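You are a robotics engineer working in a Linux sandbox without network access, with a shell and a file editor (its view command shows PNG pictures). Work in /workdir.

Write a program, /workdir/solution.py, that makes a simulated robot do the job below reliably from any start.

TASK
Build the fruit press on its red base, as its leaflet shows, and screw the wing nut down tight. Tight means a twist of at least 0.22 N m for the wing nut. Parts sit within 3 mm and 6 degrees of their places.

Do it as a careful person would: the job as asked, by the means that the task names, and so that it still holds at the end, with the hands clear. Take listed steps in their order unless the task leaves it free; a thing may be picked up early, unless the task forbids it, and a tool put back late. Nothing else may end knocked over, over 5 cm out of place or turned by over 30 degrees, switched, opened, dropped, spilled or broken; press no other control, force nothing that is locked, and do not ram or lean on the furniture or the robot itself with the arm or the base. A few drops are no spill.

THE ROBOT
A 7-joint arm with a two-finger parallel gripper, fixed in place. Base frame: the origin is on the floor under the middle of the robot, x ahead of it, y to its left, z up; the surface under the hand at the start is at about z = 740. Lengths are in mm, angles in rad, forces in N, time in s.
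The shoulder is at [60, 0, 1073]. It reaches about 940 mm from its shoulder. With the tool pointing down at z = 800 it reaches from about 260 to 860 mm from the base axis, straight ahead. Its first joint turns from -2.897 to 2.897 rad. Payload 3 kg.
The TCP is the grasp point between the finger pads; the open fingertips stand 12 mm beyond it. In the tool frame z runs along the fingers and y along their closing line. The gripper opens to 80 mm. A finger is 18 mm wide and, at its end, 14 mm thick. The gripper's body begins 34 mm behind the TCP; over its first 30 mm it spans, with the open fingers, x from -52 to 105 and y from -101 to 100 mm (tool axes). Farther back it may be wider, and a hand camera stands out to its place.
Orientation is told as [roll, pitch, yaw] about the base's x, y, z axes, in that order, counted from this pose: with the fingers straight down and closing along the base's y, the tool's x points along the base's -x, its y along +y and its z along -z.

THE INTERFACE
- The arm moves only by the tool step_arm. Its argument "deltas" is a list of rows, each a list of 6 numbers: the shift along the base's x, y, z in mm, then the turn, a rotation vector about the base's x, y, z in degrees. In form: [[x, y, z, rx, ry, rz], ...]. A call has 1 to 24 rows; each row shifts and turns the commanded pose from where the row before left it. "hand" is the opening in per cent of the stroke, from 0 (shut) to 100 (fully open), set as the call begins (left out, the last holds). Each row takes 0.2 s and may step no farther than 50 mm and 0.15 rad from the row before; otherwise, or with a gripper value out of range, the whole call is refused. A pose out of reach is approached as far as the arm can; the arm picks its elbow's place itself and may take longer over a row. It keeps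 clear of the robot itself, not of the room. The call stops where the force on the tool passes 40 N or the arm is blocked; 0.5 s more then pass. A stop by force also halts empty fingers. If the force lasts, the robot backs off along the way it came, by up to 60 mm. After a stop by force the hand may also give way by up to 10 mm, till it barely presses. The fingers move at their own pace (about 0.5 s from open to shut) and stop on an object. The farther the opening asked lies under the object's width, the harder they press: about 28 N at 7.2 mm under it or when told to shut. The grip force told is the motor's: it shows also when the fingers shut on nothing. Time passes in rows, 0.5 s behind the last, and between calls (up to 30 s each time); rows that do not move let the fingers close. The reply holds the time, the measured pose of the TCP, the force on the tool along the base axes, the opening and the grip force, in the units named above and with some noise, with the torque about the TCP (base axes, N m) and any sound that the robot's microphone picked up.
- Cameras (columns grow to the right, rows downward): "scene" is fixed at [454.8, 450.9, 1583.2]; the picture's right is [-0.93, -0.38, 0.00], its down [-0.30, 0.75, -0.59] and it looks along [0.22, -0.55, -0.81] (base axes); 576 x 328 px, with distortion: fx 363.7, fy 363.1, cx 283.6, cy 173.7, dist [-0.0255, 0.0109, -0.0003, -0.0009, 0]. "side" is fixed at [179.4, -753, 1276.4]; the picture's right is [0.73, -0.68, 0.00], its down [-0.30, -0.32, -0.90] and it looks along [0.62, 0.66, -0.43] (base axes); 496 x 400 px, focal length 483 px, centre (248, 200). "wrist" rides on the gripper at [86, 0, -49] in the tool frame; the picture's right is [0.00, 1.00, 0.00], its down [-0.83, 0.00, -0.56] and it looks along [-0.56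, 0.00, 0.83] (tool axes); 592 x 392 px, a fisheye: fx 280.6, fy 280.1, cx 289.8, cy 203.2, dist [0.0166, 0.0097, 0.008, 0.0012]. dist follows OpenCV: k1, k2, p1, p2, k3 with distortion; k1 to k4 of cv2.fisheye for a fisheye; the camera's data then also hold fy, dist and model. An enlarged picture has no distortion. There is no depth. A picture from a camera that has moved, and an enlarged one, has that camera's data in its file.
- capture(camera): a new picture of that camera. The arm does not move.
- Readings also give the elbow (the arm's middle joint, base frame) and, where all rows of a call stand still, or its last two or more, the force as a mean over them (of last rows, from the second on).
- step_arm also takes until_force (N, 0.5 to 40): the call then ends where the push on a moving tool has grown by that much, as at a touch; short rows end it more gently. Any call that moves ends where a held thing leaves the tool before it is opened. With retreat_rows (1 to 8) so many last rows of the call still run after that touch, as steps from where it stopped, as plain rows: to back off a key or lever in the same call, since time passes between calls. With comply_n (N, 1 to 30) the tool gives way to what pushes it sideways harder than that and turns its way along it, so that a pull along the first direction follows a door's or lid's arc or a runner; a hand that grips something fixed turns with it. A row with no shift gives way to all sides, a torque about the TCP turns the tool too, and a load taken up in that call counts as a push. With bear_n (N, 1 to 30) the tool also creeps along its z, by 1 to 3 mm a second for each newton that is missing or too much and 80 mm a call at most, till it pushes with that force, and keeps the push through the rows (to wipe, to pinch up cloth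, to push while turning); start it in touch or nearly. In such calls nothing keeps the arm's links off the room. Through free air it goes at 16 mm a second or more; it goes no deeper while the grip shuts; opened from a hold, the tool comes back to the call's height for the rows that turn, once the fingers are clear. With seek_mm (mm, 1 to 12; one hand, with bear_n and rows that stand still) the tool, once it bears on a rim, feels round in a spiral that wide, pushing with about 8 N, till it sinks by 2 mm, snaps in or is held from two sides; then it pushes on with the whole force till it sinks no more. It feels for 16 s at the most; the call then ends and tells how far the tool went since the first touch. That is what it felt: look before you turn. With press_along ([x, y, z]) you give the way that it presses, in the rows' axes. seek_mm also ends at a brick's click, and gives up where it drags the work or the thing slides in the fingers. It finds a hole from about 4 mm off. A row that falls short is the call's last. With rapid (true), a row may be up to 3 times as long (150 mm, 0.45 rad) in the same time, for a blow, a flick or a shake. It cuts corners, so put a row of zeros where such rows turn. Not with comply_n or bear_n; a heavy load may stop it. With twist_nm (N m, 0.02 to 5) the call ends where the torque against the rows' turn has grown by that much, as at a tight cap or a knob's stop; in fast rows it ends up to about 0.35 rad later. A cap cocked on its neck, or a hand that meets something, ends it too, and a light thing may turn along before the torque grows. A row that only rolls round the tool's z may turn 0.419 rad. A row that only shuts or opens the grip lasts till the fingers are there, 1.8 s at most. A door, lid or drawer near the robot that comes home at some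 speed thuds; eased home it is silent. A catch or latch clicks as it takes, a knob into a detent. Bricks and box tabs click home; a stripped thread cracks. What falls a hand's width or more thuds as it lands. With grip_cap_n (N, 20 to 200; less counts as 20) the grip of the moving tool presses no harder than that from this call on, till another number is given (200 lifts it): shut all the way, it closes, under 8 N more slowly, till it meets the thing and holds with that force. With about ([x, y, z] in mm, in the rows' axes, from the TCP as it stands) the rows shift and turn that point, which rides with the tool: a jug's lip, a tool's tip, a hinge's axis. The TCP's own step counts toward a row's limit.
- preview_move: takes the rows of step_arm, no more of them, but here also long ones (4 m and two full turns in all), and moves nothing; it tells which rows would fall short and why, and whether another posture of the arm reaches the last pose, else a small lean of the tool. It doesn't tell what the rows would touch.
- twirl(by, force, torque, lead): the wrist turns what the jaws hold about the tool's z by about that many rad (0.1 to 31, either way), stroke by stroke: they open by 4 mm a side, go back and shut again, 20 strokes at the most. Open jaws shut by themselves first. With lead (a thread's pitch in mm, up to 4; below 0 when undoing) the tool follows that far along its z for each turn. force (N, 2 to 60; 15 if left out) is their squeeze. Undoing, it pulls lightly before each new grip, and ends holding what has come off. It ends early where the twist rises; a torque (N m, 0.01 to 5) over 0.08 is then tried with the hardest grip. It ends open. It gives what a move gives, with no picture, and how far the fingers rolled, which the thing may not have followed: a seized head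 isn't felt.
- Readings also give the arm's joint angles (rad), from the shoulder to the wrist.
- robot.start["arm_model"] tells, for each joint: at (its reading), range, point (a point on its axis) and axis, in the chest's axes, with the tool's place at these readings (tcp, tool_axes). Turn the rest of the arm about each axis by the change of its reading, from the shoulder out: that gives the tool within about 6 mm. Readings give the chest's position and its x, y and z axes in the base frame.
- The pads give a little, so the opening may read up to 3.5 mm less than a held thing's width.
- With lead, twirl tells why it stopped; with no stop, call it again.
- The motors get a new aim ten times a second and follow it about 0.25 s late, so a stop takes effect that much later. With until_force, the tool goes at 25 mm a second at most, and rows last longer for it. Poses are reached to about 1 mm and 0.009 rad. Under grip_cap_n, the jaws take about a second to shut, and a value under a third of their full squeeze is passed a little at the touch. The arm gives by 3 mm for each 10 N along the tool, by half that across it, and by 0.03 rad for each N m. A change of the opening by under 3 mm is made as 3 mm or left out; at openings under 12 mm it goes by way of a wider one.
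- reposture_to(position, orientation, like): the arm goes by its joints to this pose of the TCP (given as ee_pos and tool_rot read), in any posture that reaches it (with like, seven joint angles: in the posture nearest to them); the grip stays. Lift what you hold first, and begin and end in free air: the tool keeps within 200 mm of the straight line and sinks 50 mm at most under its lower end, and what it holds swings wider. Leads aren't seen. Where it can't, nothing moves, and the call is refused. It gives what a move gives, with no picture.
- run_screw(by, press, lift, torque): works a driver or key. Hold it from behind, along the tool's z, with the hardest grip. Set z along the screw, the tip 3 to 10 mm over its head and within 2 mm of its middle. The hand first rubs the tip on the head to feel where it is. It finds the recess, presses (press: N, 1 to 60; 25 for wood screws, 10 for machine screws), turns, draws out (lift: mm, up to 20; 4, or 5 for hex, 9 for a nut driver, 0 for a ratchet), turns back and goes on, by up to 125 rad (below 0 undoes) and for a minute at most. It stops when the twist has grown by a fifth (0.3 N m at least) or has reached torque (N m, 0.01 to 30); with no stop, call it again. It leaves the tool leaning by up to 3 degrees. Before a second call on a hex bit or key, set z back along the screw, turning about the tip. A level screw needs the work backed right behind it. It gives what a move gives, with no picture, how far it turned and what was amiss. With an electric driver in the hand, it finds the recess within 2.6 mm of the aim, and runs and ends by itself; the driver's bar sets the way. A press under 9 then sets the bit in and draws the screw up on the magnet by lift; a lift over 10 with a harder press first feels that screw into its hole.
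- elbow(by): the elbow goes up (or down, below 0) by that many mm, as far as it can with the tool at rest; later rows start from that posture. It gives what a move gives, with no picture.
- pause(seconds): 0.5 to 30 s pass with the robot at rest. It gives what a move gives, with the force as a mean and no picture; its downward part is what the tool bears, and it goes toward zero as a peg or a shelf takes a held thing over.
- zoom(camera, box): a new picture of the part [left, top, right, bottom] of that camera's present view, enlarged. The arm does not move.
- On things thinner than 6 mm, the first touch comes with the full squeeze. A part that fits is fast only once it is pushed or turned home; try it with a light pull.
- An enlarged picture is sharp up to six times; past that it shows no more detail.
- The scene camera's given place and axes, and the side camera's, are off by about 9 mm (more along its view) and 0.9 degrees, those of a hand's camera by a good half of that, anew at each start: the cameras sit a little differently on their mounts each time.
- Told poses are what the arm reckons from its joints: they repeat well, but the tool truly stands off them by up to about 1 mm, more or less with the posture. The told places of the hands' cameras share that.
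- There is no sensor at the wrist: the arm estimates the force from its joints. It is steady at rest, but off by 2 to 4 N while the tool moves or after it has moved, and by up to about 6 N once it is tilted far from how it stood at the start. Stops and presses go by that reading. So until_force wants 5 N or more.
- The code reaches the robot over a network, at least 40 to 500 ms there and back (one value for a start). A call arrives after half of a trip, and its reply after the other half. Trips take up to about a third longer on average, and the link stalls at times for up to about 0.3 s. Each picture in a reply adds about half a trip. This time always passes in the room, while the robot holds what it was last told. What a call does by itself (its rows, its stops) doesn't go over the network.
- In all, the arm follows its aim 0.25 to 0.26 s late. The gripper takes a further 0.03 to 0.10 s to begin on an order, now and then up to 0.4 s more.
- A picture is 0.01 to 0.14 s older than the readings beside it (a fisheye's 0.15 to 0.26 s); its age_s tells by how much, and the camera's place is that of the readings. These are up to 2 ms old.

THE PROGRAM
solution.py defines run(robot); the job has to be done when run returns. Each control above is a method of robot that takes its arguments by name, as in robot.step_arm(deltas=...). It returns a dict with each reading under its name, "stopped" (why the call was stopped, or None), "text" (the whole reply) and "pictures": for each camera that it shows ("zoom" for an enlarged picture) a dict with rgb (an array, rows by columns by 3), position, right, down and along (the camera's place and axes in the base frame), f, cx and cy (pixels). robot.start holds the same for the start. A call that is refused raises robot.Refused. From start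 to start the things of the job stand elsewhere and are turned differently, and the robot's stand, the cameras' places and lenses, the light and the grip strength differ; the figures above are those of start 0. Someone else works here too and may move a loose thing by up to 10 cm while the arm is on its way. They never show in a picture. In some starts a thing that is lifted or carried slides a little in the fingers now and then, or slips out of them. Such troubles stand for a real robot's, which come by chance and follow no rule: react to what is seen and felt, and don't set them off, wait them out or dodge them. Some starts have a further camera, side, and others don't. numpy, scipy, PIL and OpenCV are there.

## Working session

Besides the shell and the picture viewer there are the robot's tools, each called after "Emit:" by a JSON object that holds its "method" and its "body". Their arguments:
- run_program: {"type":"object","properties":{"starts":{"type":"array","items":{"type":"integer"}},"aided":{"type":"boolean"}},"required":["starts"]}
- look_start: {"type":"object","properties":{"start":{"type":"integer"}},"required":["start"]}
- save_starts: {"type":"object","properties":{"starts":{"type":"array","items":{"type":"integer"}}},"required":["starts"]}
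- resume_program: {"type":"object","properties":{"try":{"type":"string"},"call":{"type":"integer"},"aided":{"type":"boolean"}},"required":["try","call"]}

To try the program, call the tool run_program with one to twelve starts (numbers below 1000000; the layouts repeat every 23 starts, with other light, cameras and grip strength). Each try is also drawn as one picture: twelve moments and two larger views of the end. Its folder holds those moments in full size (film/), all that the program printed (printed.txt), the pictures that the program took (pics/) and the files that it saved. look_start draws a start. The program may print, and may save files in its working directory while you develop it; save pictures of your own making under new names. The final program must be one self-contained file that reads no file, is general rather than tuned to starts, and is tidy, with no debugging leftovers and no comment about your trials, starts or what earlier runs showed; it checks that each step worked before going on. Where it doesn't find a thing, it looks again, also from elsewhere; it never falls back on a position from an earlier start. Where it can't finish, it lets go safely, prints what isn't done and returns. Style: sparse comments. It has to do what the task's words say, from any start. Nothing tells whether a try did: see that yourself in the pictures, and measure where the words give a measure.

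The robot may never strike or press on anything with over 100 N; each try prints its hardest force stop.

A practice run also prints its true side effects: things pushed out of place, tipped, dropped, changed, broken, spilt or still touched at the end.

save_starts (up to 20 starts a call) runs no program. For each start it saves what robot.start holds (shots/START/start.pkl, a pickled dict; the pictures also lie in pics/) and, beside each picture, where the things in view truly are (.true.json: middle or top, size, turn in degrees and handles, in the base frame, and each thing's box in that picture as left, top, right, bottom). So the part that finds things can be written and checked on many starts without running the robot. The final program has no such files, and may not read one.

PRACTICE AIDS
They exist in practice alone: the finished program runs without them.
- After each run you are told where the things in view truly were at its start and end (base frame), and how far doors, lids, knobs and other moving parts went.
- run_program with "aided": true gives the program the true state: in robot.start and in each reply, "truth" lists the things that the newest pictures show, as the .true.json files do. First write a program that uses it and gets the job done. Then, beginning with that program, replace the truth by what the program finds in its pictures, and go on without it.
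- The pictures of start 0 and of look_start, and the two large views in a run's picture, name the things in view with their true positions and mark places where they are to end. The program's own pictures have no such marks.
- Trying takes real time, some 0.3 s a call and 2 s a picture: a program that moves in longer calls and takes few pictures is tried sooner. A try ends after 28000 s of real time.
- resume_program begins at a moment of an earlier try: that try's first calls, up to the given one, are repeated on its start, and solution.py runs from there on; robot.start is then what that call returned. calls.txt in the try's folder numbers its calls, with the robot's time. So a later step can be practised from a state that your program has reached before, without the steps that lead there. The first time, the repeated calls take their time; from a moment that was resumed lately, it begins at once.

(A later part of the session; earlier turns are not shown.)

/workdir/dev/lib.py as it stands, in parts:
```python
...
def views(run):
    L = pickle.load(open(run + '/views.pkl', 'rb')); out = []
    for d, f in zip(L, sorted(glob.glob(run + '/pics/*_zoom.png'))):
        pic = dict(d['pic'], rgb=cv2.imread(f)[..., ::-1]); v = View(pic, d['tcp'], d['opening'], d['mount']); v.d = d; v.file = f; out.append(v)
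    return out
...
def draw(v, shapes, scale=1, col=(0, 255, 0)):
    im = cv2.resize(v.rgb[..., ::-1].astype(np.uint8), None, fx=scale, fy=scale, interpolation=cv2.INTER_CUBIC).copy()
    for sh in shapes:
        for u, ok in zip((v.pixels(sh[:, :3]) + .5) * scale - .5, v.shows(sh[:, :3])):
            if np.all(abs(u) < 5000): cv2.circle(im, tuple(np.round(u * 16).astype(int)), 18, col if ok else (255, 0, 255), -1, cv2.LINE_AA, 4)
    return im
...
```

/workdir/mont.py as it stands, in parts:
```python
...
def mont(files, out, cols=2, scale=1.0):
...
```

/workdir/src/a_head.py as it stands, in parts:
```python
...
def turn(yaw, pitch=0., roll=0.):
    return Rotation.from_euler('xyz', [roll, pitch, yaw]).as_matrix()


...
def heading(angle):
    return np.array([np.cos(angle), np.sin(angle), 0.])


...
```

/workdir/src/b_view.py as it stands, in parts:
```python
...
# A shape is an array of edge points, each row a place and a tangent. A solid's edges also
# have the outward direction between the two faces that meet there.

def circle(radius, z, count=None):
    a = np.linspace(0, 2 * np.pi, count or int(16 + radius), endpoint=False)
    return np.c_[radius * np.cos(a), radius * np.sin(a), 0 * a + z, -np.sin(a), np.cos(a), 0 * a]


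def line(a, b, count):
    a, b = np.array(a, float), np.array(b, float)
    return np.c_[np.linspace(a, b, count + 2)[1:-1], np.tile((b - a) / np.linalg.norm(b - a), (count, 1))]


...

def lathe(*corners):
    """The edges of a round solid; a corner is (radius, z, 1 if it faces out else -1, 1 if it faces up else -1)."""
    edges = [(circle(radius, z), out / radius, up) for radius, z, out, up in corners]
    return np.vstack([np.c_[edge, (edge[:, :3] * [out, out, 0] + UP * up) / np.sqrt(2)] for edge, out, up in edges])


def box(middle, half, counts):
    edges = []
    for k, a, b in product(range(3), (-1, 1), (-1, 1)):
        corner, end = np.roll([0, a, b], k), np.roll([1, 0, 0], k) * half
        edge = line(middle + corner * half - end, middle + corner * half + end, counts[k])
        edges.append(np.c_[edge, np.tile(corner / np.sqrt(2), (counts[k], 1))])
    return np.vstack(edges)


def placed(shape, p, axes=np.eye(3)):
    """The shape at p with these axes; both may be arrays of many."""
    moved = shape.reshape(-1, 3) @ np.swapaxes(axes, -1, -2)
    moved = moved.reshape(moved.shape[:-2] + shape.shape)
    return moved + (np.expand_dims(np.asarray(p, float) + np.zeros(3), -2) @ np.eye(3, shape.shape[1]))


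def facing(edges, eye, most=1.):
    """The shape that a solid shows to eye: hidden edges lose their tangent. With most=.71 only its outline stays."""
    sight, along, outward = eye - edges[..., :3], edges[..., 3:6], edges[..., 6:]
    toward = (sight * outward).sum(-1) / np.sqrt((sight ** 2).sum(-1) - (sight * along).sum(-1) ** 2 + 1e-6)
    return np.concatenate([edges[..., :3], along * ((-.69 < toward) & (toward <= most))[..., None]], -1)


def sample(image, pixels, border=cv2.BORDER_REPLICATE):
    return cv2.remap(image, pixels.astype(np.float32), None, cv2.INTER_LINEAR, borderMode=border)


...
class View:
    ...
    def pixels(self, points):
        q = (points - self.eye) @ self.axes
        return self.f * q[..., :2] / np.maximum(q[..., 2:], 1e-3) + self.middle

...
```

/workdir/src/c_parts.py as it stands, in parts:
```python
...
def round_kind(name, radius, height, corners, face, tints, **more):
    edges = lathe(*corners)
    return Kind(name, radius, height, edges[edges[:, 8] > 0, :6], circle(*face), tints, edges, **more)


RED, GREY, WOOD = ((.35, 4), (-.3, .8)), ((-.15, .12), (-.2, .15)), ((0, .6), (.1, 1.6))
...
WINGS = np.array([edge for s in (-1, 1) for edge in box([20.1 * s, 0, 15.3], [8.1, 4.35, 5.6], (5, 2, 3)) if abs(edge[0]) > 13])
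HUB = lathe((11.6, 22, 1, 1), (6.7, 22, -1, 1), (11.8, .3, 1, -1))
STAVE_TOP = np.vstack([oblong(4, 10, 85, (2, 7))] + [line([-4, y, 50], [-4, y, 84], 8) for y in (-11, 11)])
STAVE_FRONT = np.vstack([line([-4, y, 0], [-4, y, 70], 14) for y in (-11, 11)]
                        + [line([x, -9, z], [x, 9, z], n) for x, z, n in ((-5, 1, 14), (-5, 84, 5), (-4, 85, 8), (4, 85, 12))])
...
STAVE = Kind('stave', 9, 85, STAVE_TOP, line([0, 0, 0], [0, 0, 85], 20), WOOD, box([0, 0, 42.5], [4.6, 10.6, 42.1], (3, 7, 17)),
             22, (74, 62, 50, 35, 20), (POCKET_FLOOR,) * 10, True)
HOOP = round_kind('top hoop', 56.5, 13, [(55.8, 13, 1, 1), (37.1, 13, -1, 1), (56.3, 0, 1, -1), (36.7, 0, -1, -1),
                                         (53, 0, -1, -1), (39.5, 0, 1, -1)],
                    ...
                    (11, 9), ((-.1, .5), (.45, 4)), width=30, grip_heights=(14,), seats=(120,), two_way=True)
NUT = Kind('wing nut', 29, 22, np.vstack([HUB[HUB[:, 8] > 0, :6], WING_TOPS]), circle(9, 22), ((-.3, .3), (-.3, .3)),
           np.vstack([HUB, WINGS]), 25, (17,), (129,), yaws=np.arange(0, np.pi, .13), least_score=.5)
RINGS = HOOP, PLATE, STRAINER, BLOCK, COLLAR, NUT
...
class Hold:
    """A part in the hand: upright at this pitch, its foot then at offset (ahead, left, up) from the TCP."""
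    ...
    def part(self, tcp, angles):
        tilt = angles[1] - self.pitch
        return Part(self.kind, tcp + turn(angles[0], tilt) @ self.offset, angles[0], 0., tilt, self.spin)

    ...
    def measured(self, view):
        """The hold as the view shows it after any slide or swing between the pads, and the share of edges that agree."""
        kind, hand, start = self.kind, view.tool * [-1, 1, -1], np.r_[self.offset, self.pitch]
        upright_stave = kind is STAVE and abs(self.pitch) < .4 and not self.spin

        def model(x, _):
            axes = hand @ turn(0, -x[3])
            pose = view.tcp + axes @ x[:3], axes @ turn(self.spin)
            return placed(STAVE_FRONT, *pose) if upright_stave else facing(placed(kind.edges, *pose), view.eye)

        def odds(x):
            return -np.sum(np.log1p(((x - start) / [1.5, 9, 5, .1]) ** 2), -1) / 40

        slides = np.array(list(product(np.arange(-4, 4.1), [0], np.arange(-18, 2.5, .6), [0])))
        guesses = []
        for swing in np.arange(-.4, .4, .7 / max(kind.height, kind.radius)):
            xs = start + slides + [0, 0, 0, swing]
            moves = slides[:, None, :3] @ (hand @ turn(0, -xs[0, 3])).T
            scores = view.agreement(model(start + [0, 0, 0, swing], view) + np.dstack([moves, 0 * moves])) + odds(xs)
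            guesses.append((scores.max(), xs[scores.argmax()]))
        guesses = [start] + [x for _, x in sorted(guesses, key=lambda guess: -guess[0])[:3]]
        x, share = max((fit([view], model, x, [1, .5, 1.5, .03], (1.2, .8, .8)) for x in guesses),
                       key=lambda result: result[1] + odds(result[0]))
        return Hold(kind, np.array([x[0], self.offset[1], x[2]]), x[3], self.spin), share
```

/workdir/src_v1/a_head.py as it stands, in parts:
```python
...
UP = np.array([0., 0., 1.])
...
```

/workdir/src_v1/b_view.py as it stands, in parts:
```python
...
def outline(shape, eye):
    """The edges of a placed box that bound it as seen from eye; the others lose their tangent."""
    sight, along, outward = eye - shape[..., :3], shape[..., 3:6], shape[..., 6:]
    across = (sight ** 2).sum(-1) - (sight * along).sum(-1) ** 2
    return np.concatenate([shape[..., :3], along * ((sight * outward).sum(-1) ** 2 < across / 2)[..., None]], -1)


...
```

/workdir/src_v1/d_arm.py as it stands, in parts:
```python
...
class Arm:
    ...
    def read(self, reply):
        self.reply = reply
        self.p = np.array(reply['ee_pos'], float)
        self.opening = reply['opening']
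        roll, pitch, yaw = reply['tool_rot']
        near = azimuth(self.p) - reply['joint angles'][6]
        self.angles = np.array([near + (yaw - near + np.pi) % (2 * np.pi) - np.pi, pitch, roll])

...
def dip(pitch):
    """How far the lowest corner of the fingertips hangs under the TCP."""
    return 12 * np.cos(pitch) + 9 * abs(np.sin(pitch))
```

View /workdir/pics/a.png

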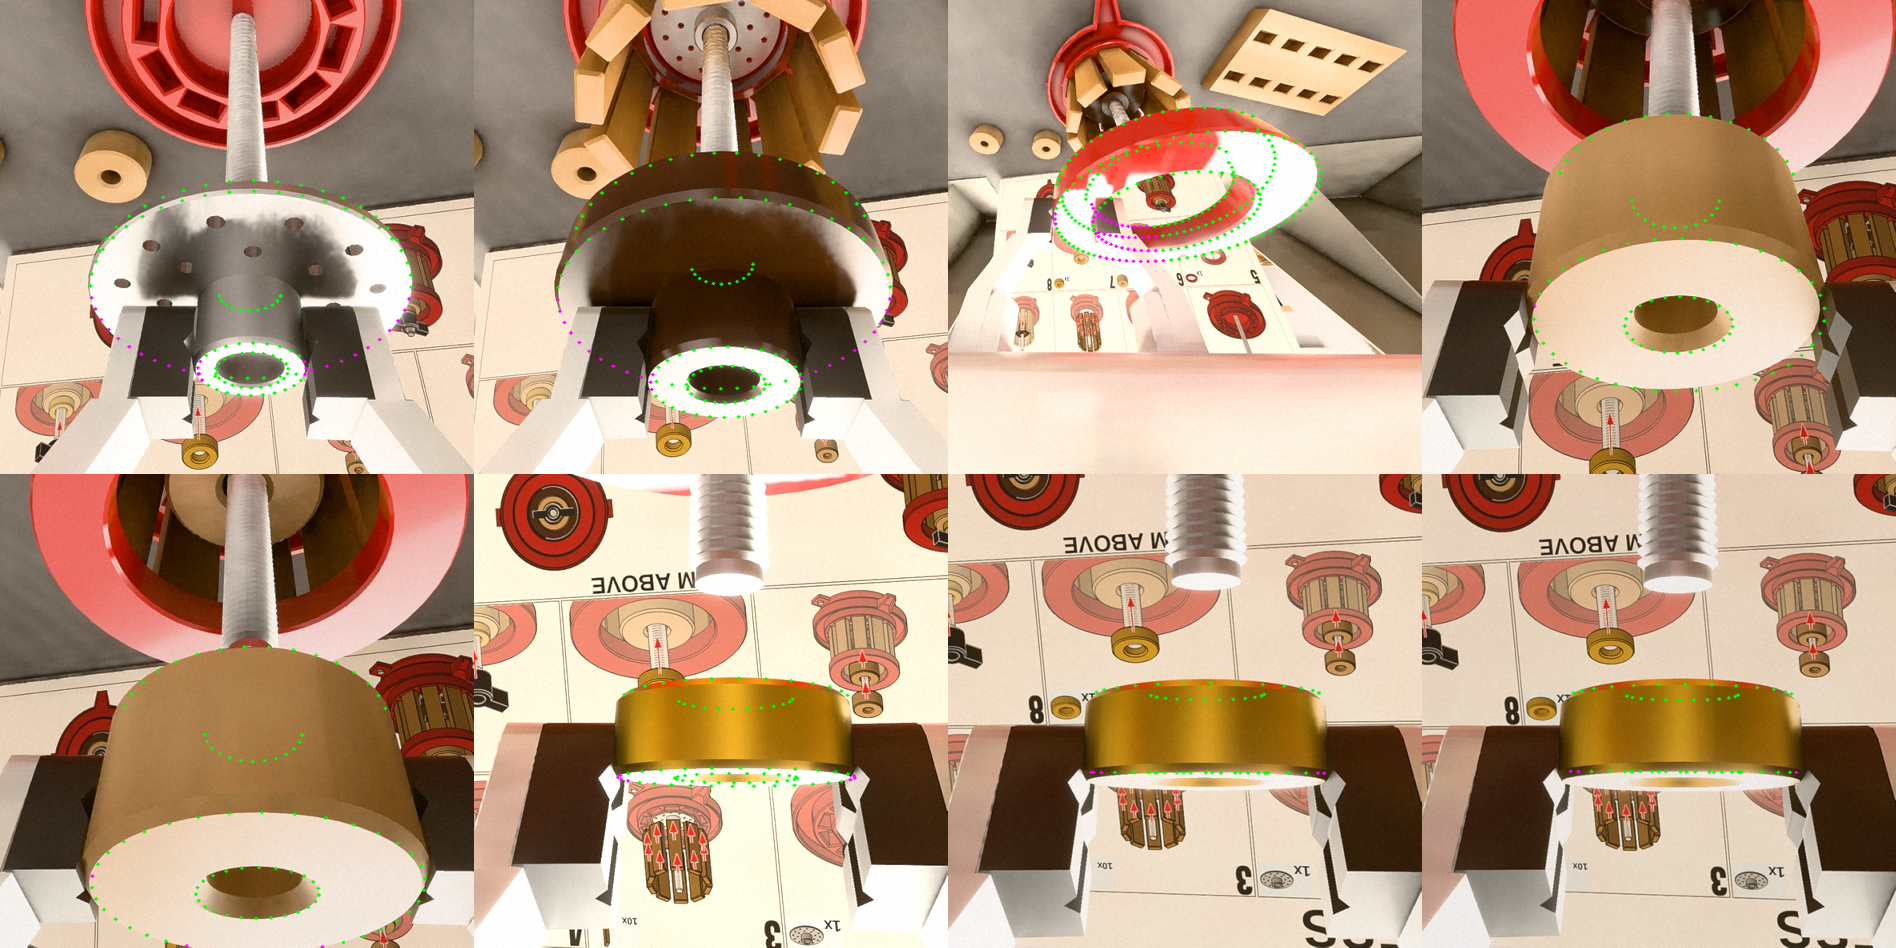

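```bash
cd /workdir; python3 - <<'EOF'
s=open('src/b_view.py').read()
s=s.replace("# have the outward direction between the two faces that meet there.","# have the normals of the two faces that meet there.")
a=s.index("def lathe("); b=s.index("def placed(")
s=s[:a]+'''def lathe(*corners):
    """A round solid's edges; a corner is (radius, z, 1 on a top or -1 on an underside, whether it is an outer rim)."""
    edges = []
    for radius, z, up, outer in corners:
        edge = circle(radius, z)
        flat = np.tile(UP * up, (len(edge), 1))
        edges.append(np.c_[edge, flat, edge[:, :3] * [1, 1, 0] / radius if outer else flat])
    return np.vstack(edges)


def box(middle, half, counts):
    edges = []
    for k, a, b in product(range(3), (-1, 1), (-1, 1)):
        end, one, other = np.roll(np.diag([1, a, b]), k, axis=1)
        edge = line(middle + (one + other - end) * half, middle + (one + other + end) * half, counts[k])
        edges.append(np.c_[edge, np.tile(np.r_[one, other], (counts[k], 1))])
    return np.vstack(edges)


'''+s[b:]
a=s.index("def facing("); b=s.index("def sample(")
s=s[:a]+'''def facing(edges, eye, test=np.logical_or):
    """The shape that a solid shows to eye: hidden edges lose their tangent. With an exclusive or, its outline."""
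    sight = eye - edges[..., :3]
    shown = test((sight * edges[..., 6:9]).sum(-1) > 0, (sight * edges[..., 9:]).sum(-1) > 0)
    return np.concatenate([edges[..., :3], edges[..., 3:6] * shown[..., None]], -1)


'''+s[b:]
open('src/b_view.py','w').write(s)
s=open('src/c_parts.py').read()
a=s.index("HOOP = round_kind"); b=s.index("NUT = Kind")
s=s[:a]+'''HOOP = round_kind('top hoop', 56.5, 13, [(55.8, 13, 1, 1), (37.1, 13, 1, 0), (56.3, 0, -1, 1), (36.7, 0, -1, 0), (53, 0, -1, 0), (39.5, 0, -1, 0)],
                  (46, 13), RED, width=20, grip_heights=(17,), seats=(107,))
PLATE = round_kind('pressing plate', 35.5, 26, [(35, 12, 1, 1), (14.1, 26, 1, 0), (7.4, 26, 1, 0), (35.1, .3, -1, 1), (7.4, 0, -1, 0)],
                   (27, 12), ((.08, .6), (.03, .55)), width=30, grip_heights=(26,), seats=(46,))
STRAINER = round_kind('strainer', 34, 16, [(34, 2.5, 1, 1), (10.3, 16, 1, 0), (6.9, 16, 1, 0), (34, 0, -1, 1), (6.9, 0, -1, 0)],
                      (25, 2.5), GREY, width=22, grip_heights=(18,), seats=(30,))
BLOCK = round_kind('pressing block', 24, 24, [(22.7, 24, 1, 1), (8.5, 24, 1, 0), (23.2, .3, -1, 1), (8.5, 0, -1, 0)],
                   (16, 24), ((-.05, .35), (-.03, .65)), width=48, grip_heights=(19,), seats=(72, 96), two_way=True, least_score=.8)
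COLLAR = round_kind('thrust collar', 15, 9, [(14.4, 9, 1, 1), (7.5, 9, 1, 0), (14.6, .2, -1, 1), (7.5, 0, -1, 0)],
                    (11, 9), ((-.1, .5), (.45, 4)), width=30, grip_heights=(14,), seats=(120,), two_way=True)
'''+s[b:]
s=s.replace("HUB = lathe((11.6, 22, 1, 1), (6.7, 22, -1, 1), (11.8, .3, 1, -1))","HUB = lathe((11.6, 22, 1, 1), (6.7, 22, 1, 0), (11.8, .3, -1, 1))")
s=s.replace("""        upright_stave = kind is STAVE and abs(self.pitch) < .4 and not self.spin
""","""        plain = STAVE_FRONT if kind is STAVE else kind.shape
        usual = -.35 < self.pitch and not (kind is STAVE and self.spin)
""").replace("placed(STAVE_FRONT, *pose) if upright_stave else","placed(plain, *pose) if usual and not FULL else")
open('src/c_parts.py','w').write(s)
EOF
cat > dev/t_hold.py <<'EOF'
UPTO='d'
exec(open('dev/lib.py').read())
import re
KN={k.name:k for k in RINGS}
ims=[]; R={}
for run in sorted(glob.glob('runs/02[0-3]_start*')):
    try: V=views(run)
    except Exception: continue
    for l in open(run+'/log.txt'):
        m=re.match(r'\[(\d+) \d+\] held (.*?) \[(.*?)\] (\S+) deg (\S+)',l)
        if not m or m.group(2)=='stave': continue
        kind=KN[m.group(2)]; v=V[int(m.group(1))]; a=v.d['angles']
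        rel=(v.d['target']-v.tcp)@turn(a[0]); y=round(rel[1]/46.5)*46.5
        h=Hold(kind,np.array([0,y,-(kind.grip_heights[0]+dip(a[1])-12)]),a[1]); o=[]
        for FULL in (0,1):
            g,share=h.measured(v); o+=[*(g.offset-h.offset)[::2],57.3*(g.pitch-h.pitch),share]
            if abs(g.offset-h.offset).max()>2.3:
                sh=facing(g.part(v.tcp,a).edges,v.eye); ims.append(draw(v,[sh[sh[:,3:].any(1)]],.8)); print(run,m.group(1),kind.name,FULL)
        R.setdefault(kind.name,[]).append(o+[a[1]])
for k,r in R.items(): print(k); print(np.array(r))
mont(ims[:12],'pics/a.png',4,1)
EOF
python3 dev/t_hold.py
```

```text
runs/021_start0 68 wing nut 1
runs/023_start3 57 pressing block 0
runs/023_start3 57 pressing block 1
runs/023_start5 66 wing nut 1
runs/023_start9 50 pressing plate 0
runs/023_start9 50 pressing plate 1
strainer
[[-0.11  0.57  0.06  0.8   0.13  0.41  0.1   0.83  0.  ]
 [-0.02  0.89  0.42  0.81  0.75  0.43  0.74  0.8  -0.  ]
 [-0.05 -0.08  0.21  0.84  0.62 -0.45  0.36  0.79  0.  ]
 [-1.09  0.94  0.55  0.75 -0.89  0.79  0.59  0.75  0.  ]
 [ 0.4   0.96  0.5   0.79  1.14  0.46  0.88  0.66  0.  ]
 [-1.13  0.1   0.5   0.84 -0.11 -0.35  0.45  0.75 -0.  ]
 [ 1.78 -0.51  1.45  0.84  1.37 -0.26  1.44  0.73  0.  ]
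 [ 0.17 -0.34  0.15  0.81  0.34 -0.47  0.21  0.8   0.  ]
 [ 0.19 -0.03 -0.86  0.56  0.66 -0.29 -0.73  0.62 -0.  ]
 [-0.21  0.65  0.5   0.81  1.61 -0.46  0.96  0.82 -0.  ]
 [ 0.05  0.69  1.11  0.77  0.71  0.23  1.37  0.78 -0.  ]
 [-0.11 -0.28  1.71  0.71  0.21 -0.08  3.89  0.71  0.  ]]
pressing plate
[[ 2.13 -0.38  0.93  0.89  0.85  0.35 -0.34  0.84 -0.1 ]
 [ 1.19 -0.72  0.77  0.88  1.06 -0.64  0.68  0.74 -0.01]
 [ 0.91 -0.08  1.03  0.82 -0.43  0.79 -0.23  0.71 -0.  ]
 [ 2.16 -0.02  0.7   0.83  0.95  0.7  -0.21  0.75  0.  ]
 [ 0.37 -0.13  0.73  0.88 -0.46  0.23  0.37  0.75  0.  ]
 [ 0.87 -0.28  0.79  0.86  0.83 -0.26  0.73  0.81  0.  ]
 [ 1.15 -0.19  1.1   0.84  0.13  0.52  0.01  0.76  0.  ]
 [ 2.07 -0.29  0.62  0.89  1.97 -0.24  0.5   0.74  0.01]
 [ 1.33  0.4   0.69  0.87  1.26  0.44  0.7   0.79 -0.  ]
 [ 2.55 -0.44  0.59  0.89  2.52 -0.43  0.62  0.78  0.  ]]
top hoop
[[-0.2  -2.14  0.05  0.82 -0.43 -2.06  0.09  0.78  0.  ]
 [-0.84  0.98  0.81  0.78  0.09  1.06  0.22  0.75  0.  ]
 [ 0.74  0.26  0.41  0.8   0.58  0.32  0.38  0.82 -0.  ]
 [ 1.3  -0.41  0.05  0.84  1.21 -0.36  0.01  0.84  0.  ]
 [-0.51  0.75  0.33  0.77 -0.61  0.79  0.3   0.8  -0.  ]
 [ 0.02  0.84  0.21  0.77 -0.2   1.03  0.05  0.79  0.01]
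 [ 0.24  0.75  0.7   0.74  0.41  0.65  0.73  0.64  0.  ]
 [ 1.15 -0.03  0.11  0.75  0.91 -0.    0.18  0.78  0.  ]
 [ 0.12  0.78  0.22  0.76  0.01  0.86  0.17  0.75  0.  ]
 [ 0.12 -0.18  0.42  0.77  0.71 -0.05  0.04  0.74  0.  ]]
pressing block
[[ -0.02  -0.03   0.27   0.95  -0.39   0.18   0.07   0.92   0.  ]
 [  0.2    0.86  -0.12   0.93  -0.28   1.13  -0.36   0.9    0.  ]
 [  0.13   0.18   0.27   0.92  -0.06   0.26   0.19   0.88  -0.  ]
 [ -0.3   -0.16   0.11   0.9   -0.54  -0.05  -0.02   0.88   0.  ]
 [ -0.09   0.16   0.01   0.89  -0.69   0.49  -0.35   0.91   0.  ]
 [  0.04   0.13  -0.07   0.89  -0.44   0.39  -0.34   0.84   0.  ]
 [  0.17   0.68   0.12   0.89  -0.22   0.88  -0.09   0.87  -0.  ]
 [ -1.29 -12.2   -0.73   0.6   -0.36 -12.64  -0.24   0.61   0.  ]
 [ -0.81   0.23  -0.04   0.85  -0.73   0.21  -0.02   0.83   0.  ]
 [ -0.    -0.87  -0.17   0.93  -0.5   -0.62  -0.45   0.93   0.  ]
 [  0.57  -0.18   0.11   0.97   0.29  -0.04  -0.04   0.89   0.  ]
 [  0.03   0.49   0.47   0.81  -0.82   0.96  -0.12   0.82   0.  ]
 [ -0.3   -0.2    0.5    0.95  -0.37  -0.17   0.45   0.91  -0.2 ]
 [  0.12  -0.03   0.13   0.95  -0.11   0.06   0.03   0.91  -0.1 ]
 [ -0.39   0.22   0.06   0.97  -0.67   0.35  -0.08   0.91   0.  ]
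 [  0.61  -0.04  -0.15   0.94   0.41   0.06  -0.26   0.88   0.  ]
 [  0.01   0.01   0.16   0.92  -0.19   0.09   0.07   0.88  -0.  ]
 [  0.25   0.33   0.03   0.92   0.32   0.29   0.04   0.87   0.  ]
 [  0.03   0.47   0.08   0.89  -0.25   0.59  -0.05   0.87   0.01]]
thrust collar
[[-0.53  0.51  0.43  0.98 -0.53  0.51  0.43  0.98 -0.5 ]
 [ 0.12 -0.66  0.27  0.94  0.29 -0.77  0.35  0.93  0.  ]
 [-0.12  0.59 -0.05  0.92 -0.25  0.68 -0.14  0.91  0.  ]
 [ 0.58 -0.55 -4.2   0.76  0.58 -0.55 -4.2   0.76 -0.4 ]
 [-1.95  0.88  4.59  0.83 -1.95  0.88  4.59  0.83 -0.48]
 [-1.9   0.9   4.92  0.85 -1.9   0.9   4.92  0.85 -0.48]
 [ 0.2   0.12  0.17  1.    0.08  0.21  0.07  0.98  0.  ]
 [ 0.06  0.44 -0.25  1.    0.35  0.23 -0.11  1.    0.  ]
 [-0.21 -0.15  0.13  1.    0.13 -0.32  0.23  1.   -0.1 ]
 [ 0.5  -0.59  0.06  1.    0.37 -0.49 -0.06  1.    0.  ]]
wing nut
[[-0.15  0.23  0.66  0.86 -2.37  1.35 -0.8   0.79  0.  ]
 [-0.28  0.3   0.21  0.7  -1.55  0.87 -0.27  0.79 -0.  ]
 [ 0.79 -0.34  0.92  0.8  -1.12  0.62 -0.25  0.78 -0.  ]
 [-0.52 -2.29  0.59  0.86 -2.55 -1.13 -0.79  0.78  0.  ]
 [-0.04  0.56  1.13  0.87 -2.23  1.51 -0.32  0.76 -0.01]
 [-0.02  0.24  0.76  0.85 -2.21  1.27 -0.27  0.8  -0.  ]]
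```

View /workdir/pics/a.png

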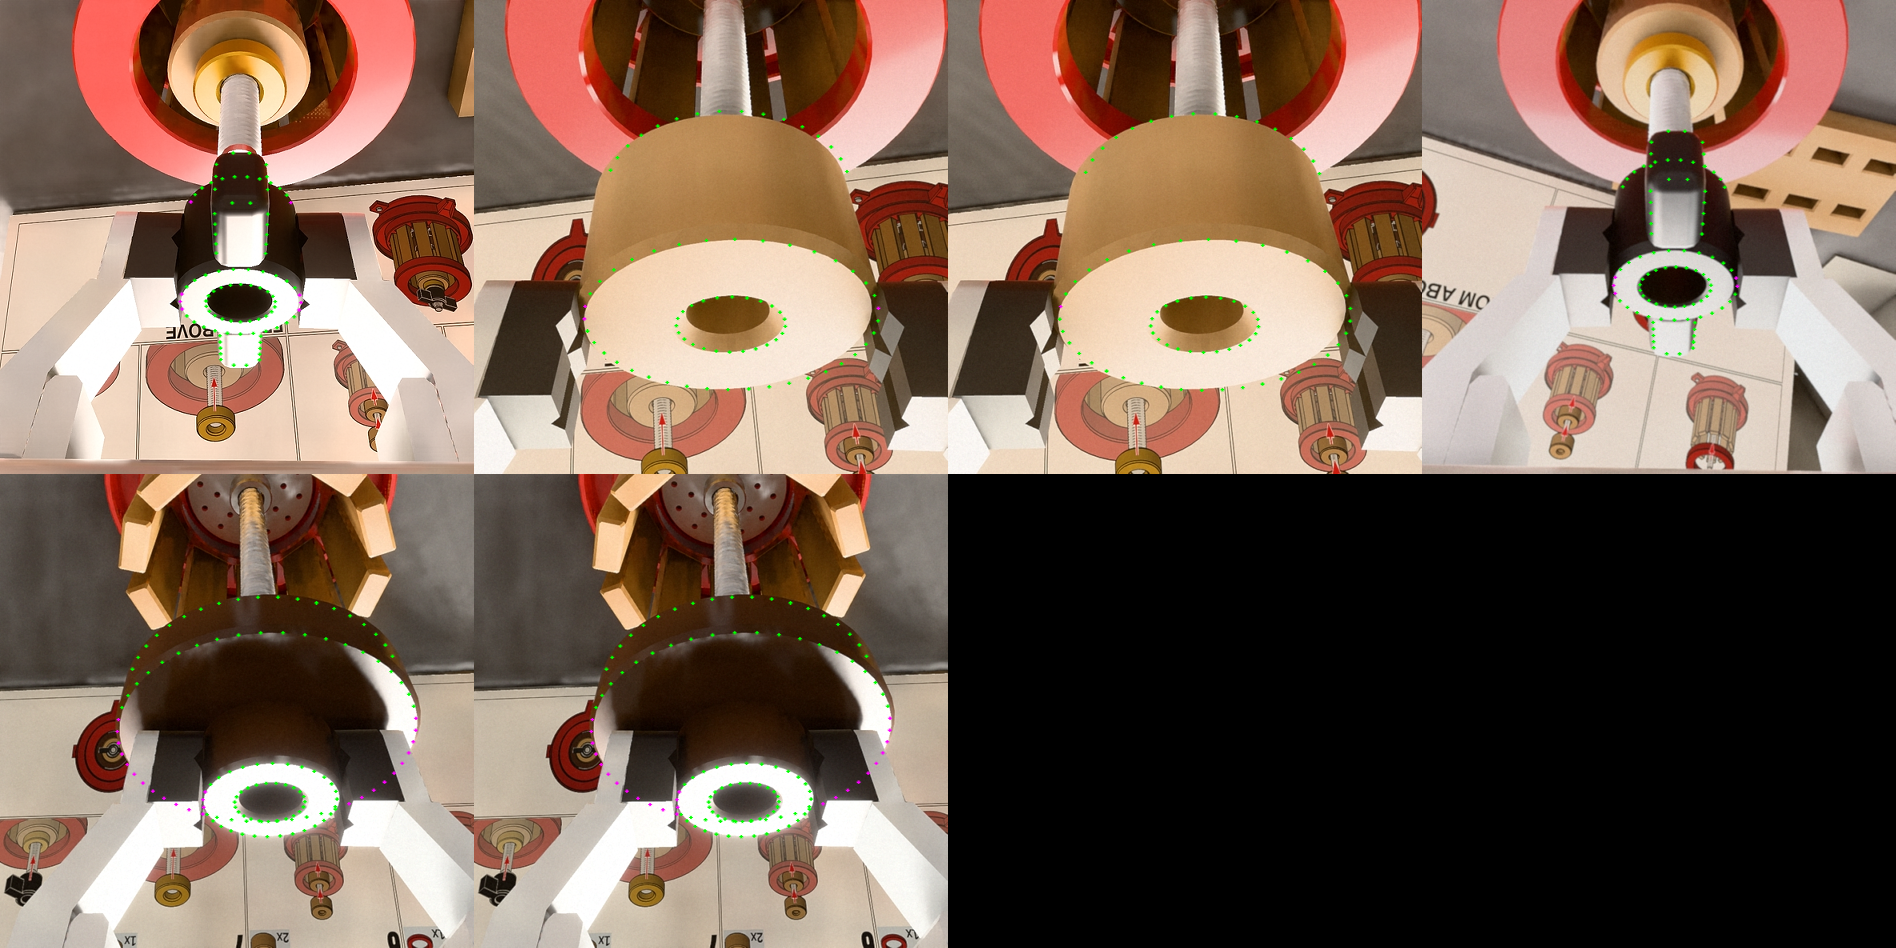

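```bash
cd /workdir; cat > dev/t_rad.py <<'EOF'
UPTO='d'
exec(open('dev/lib.py').read())
import re
KN={k.name:k for k in RINGS}; D={}
for run in sorted(glob.glob('runs/02[0-3]_start*')):
    try: V=views(run)
    except Exception: continue
    for l in open(run+'/log.txt'):
        m=re.match(r'\[(\d+) \d+\] held (.*?) \[(.*?)\] (\S+) deg (\S+)',l)
        if m and m.group(2) in ('pressing plate','strainer'): D.setdefault(m.group(2),[]).append(V[int(m.group(1))])
import matplotlib; matplotlib.use('Agg'); import matplotlib.pyplot as plt
fig,ax=plt.subplots(2,3,figsize=(15,8))
for row,(name,zs) in enumerate((('pressing plate',((12,33,37),(26,12,16),(26,5.5,9))),('strainer',((2.5,32,36),(16,8.5,12.5),(16,5.5,9))))):
    kind=KN[name]
    for v in D[name]:
        a=v.d['angles']; foot=v.tcp-UP*(kind.grip_heights[0]+dip(a[1])-12)
        for col,(z,r0,r1) in enumerate(zs):
            # lateral extent: left and right edges of the ring
            rs=np.arange(r0,r1,.05); prof=[]
            for s in (-1,1):
                ang=s*(np.pi/2+np.linspace(-.15,.15,7)+(.35 if col==0 else 0))
                pts=foot+UP*z+(rs[:,None,None]*np.array([heading(a[0]+t) for t in ang])[None])
                im=sample(v.soft,v.pixels(pts)).mean(1); prof.append(np.linalg.norm(np.gradient(im,axis=0),axis=1))
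            ax[row,col].plot(rs,(prof[0]+prof[1])/(prof[0]+prof[1]).max())
plt.savefig('pics/a.png',dpi=70)
EOF
python3 dev/t_rad.py
```

```text
Traceback (most recent call last):
  File "/workdir/dev/t_rad.py", line 11, in <module>
    import matplotlib; matplotlib.use('Agg'); import matplotlib.pyplot as plt
    ^^^^^^^^^^^^^^^^^
ModuleNotFoundError: No module named 'matplotlib'
```

View /workdir/pics/a.png

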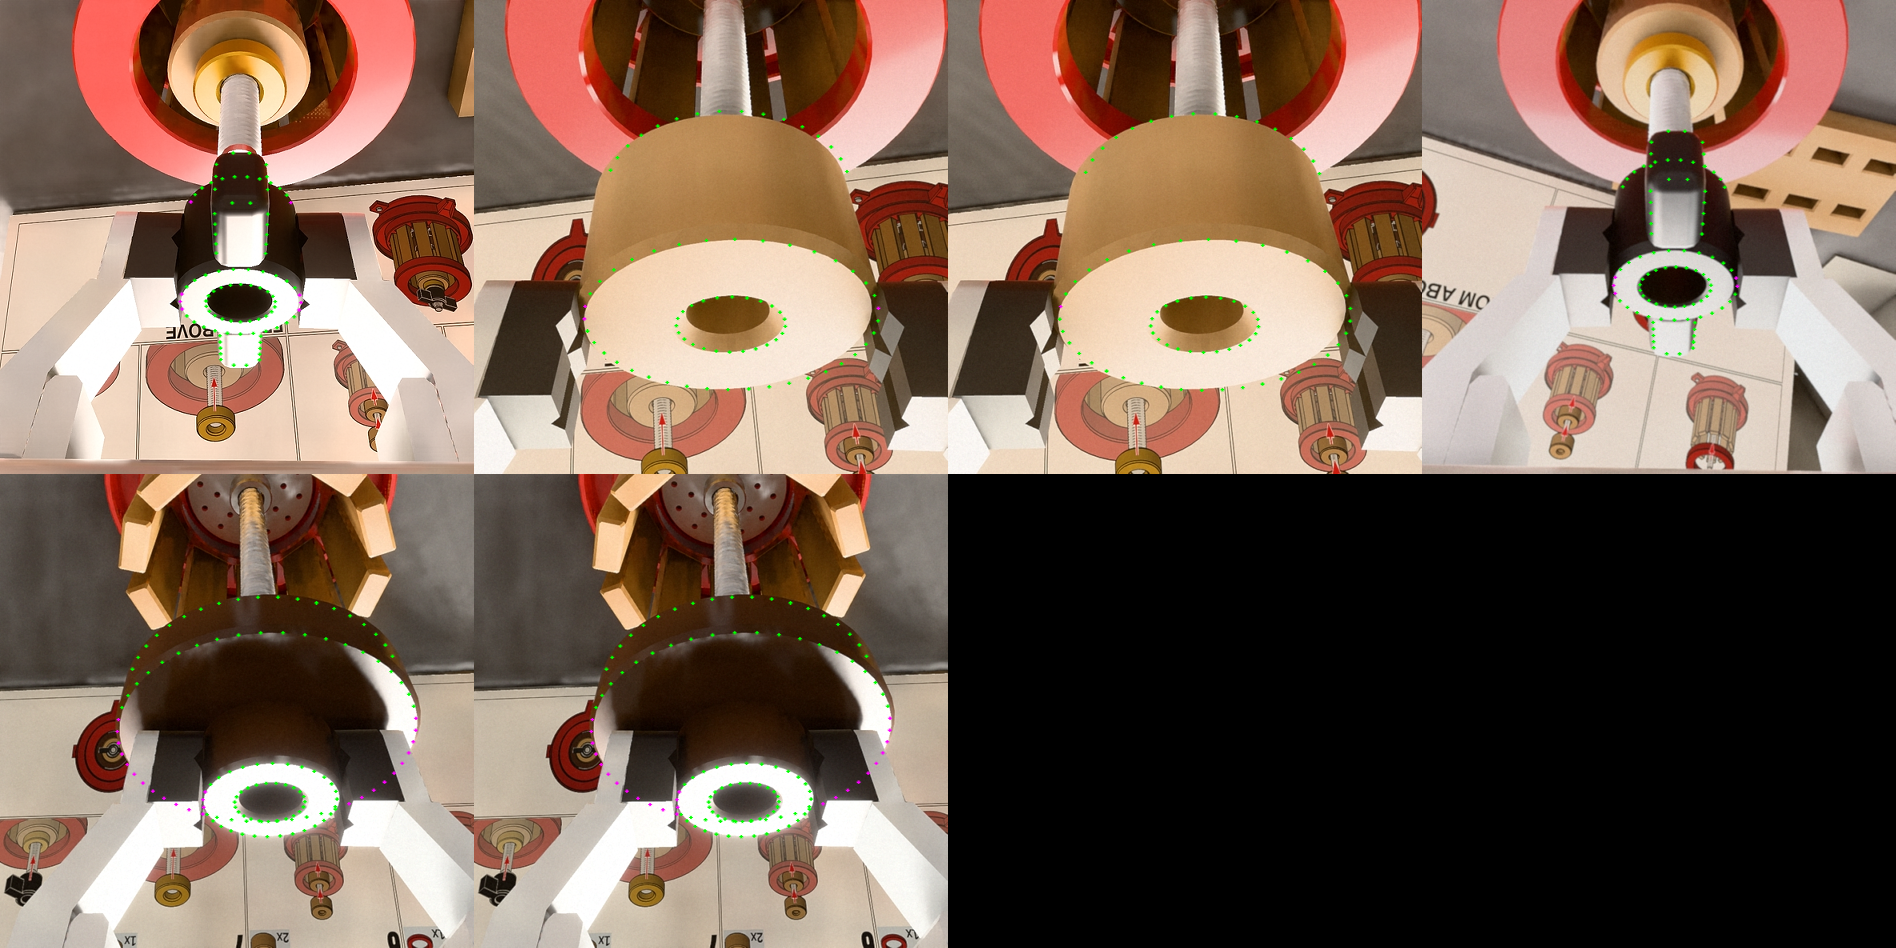

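```bash
cd /workdir; python3 - <<'EOF'
s=open('dev/t_rad.py').read()
s=s[:s.index('import matplotlib')]+'''
FULL=0
for rd,rh,rb in ((35,14.1,7.4),(34.5,14.1,7.4),(35,13.8,7.4),(34.5,13.8,7.2),(34.5,14,7.1),(34.3,13.8,7.4),(34.3,13.8,7.2),(34.5,13.9,7.6)):
    PLATE.shape=np.vstack([circle(rd,12),circle(rh,26),circle(rb,26)]); o=[]
    for v in D['pressing plate']:
        a=v.d['angles']; h=Hold(PLATE,np.array([0,0,-(26+dip(a[1])-12)]),a[1])
        g,share=h.measured(v); o.append([*(g.offset-h.offset)[::2],57.3*(g.pitch-h.pitch),share])
    print(rd,rh,rb,np.mean(o,0),np.std(o,0))
'''
open('dev/t_rad.py','w').write(s)
EOF
python3 dev/t_rad.py
```

```text
35 14.1 7.4 [ 1.47 -0.21  0.79  0.86] [0.67 0.28 0.16 0.02]
34.5 14.1 7.4 [0.42 0.38 0.31 0.88] [0.66 0.29 0.14 0.03]
35 13.8 7.4 [0.42 0.36 1.08 0.82] [1.19 0.91 0.78 0.03]
34.5 13.8 7.2 [0.06 0.59 0.94 0.84] [0.9  0.56 0.42 0.03]
34.5 14 7.1 [0.42 0.38 0.54 0.8 ] [0.66 0.29 0.16 0.04]
34.3 13.8 7.4 [-0.04  0.65  0.74  0.89] [0.66 0.29 0.1  0.01]
34.3 13.8 7.2 [-0.02  0.65  0.82  0.85] [0.65 0.32 0.15 0.03]
34.5 13.9 7.6 [0.41 0.39 0.6  0.9 ] [0.66 0.28 0.09 0.02]
```

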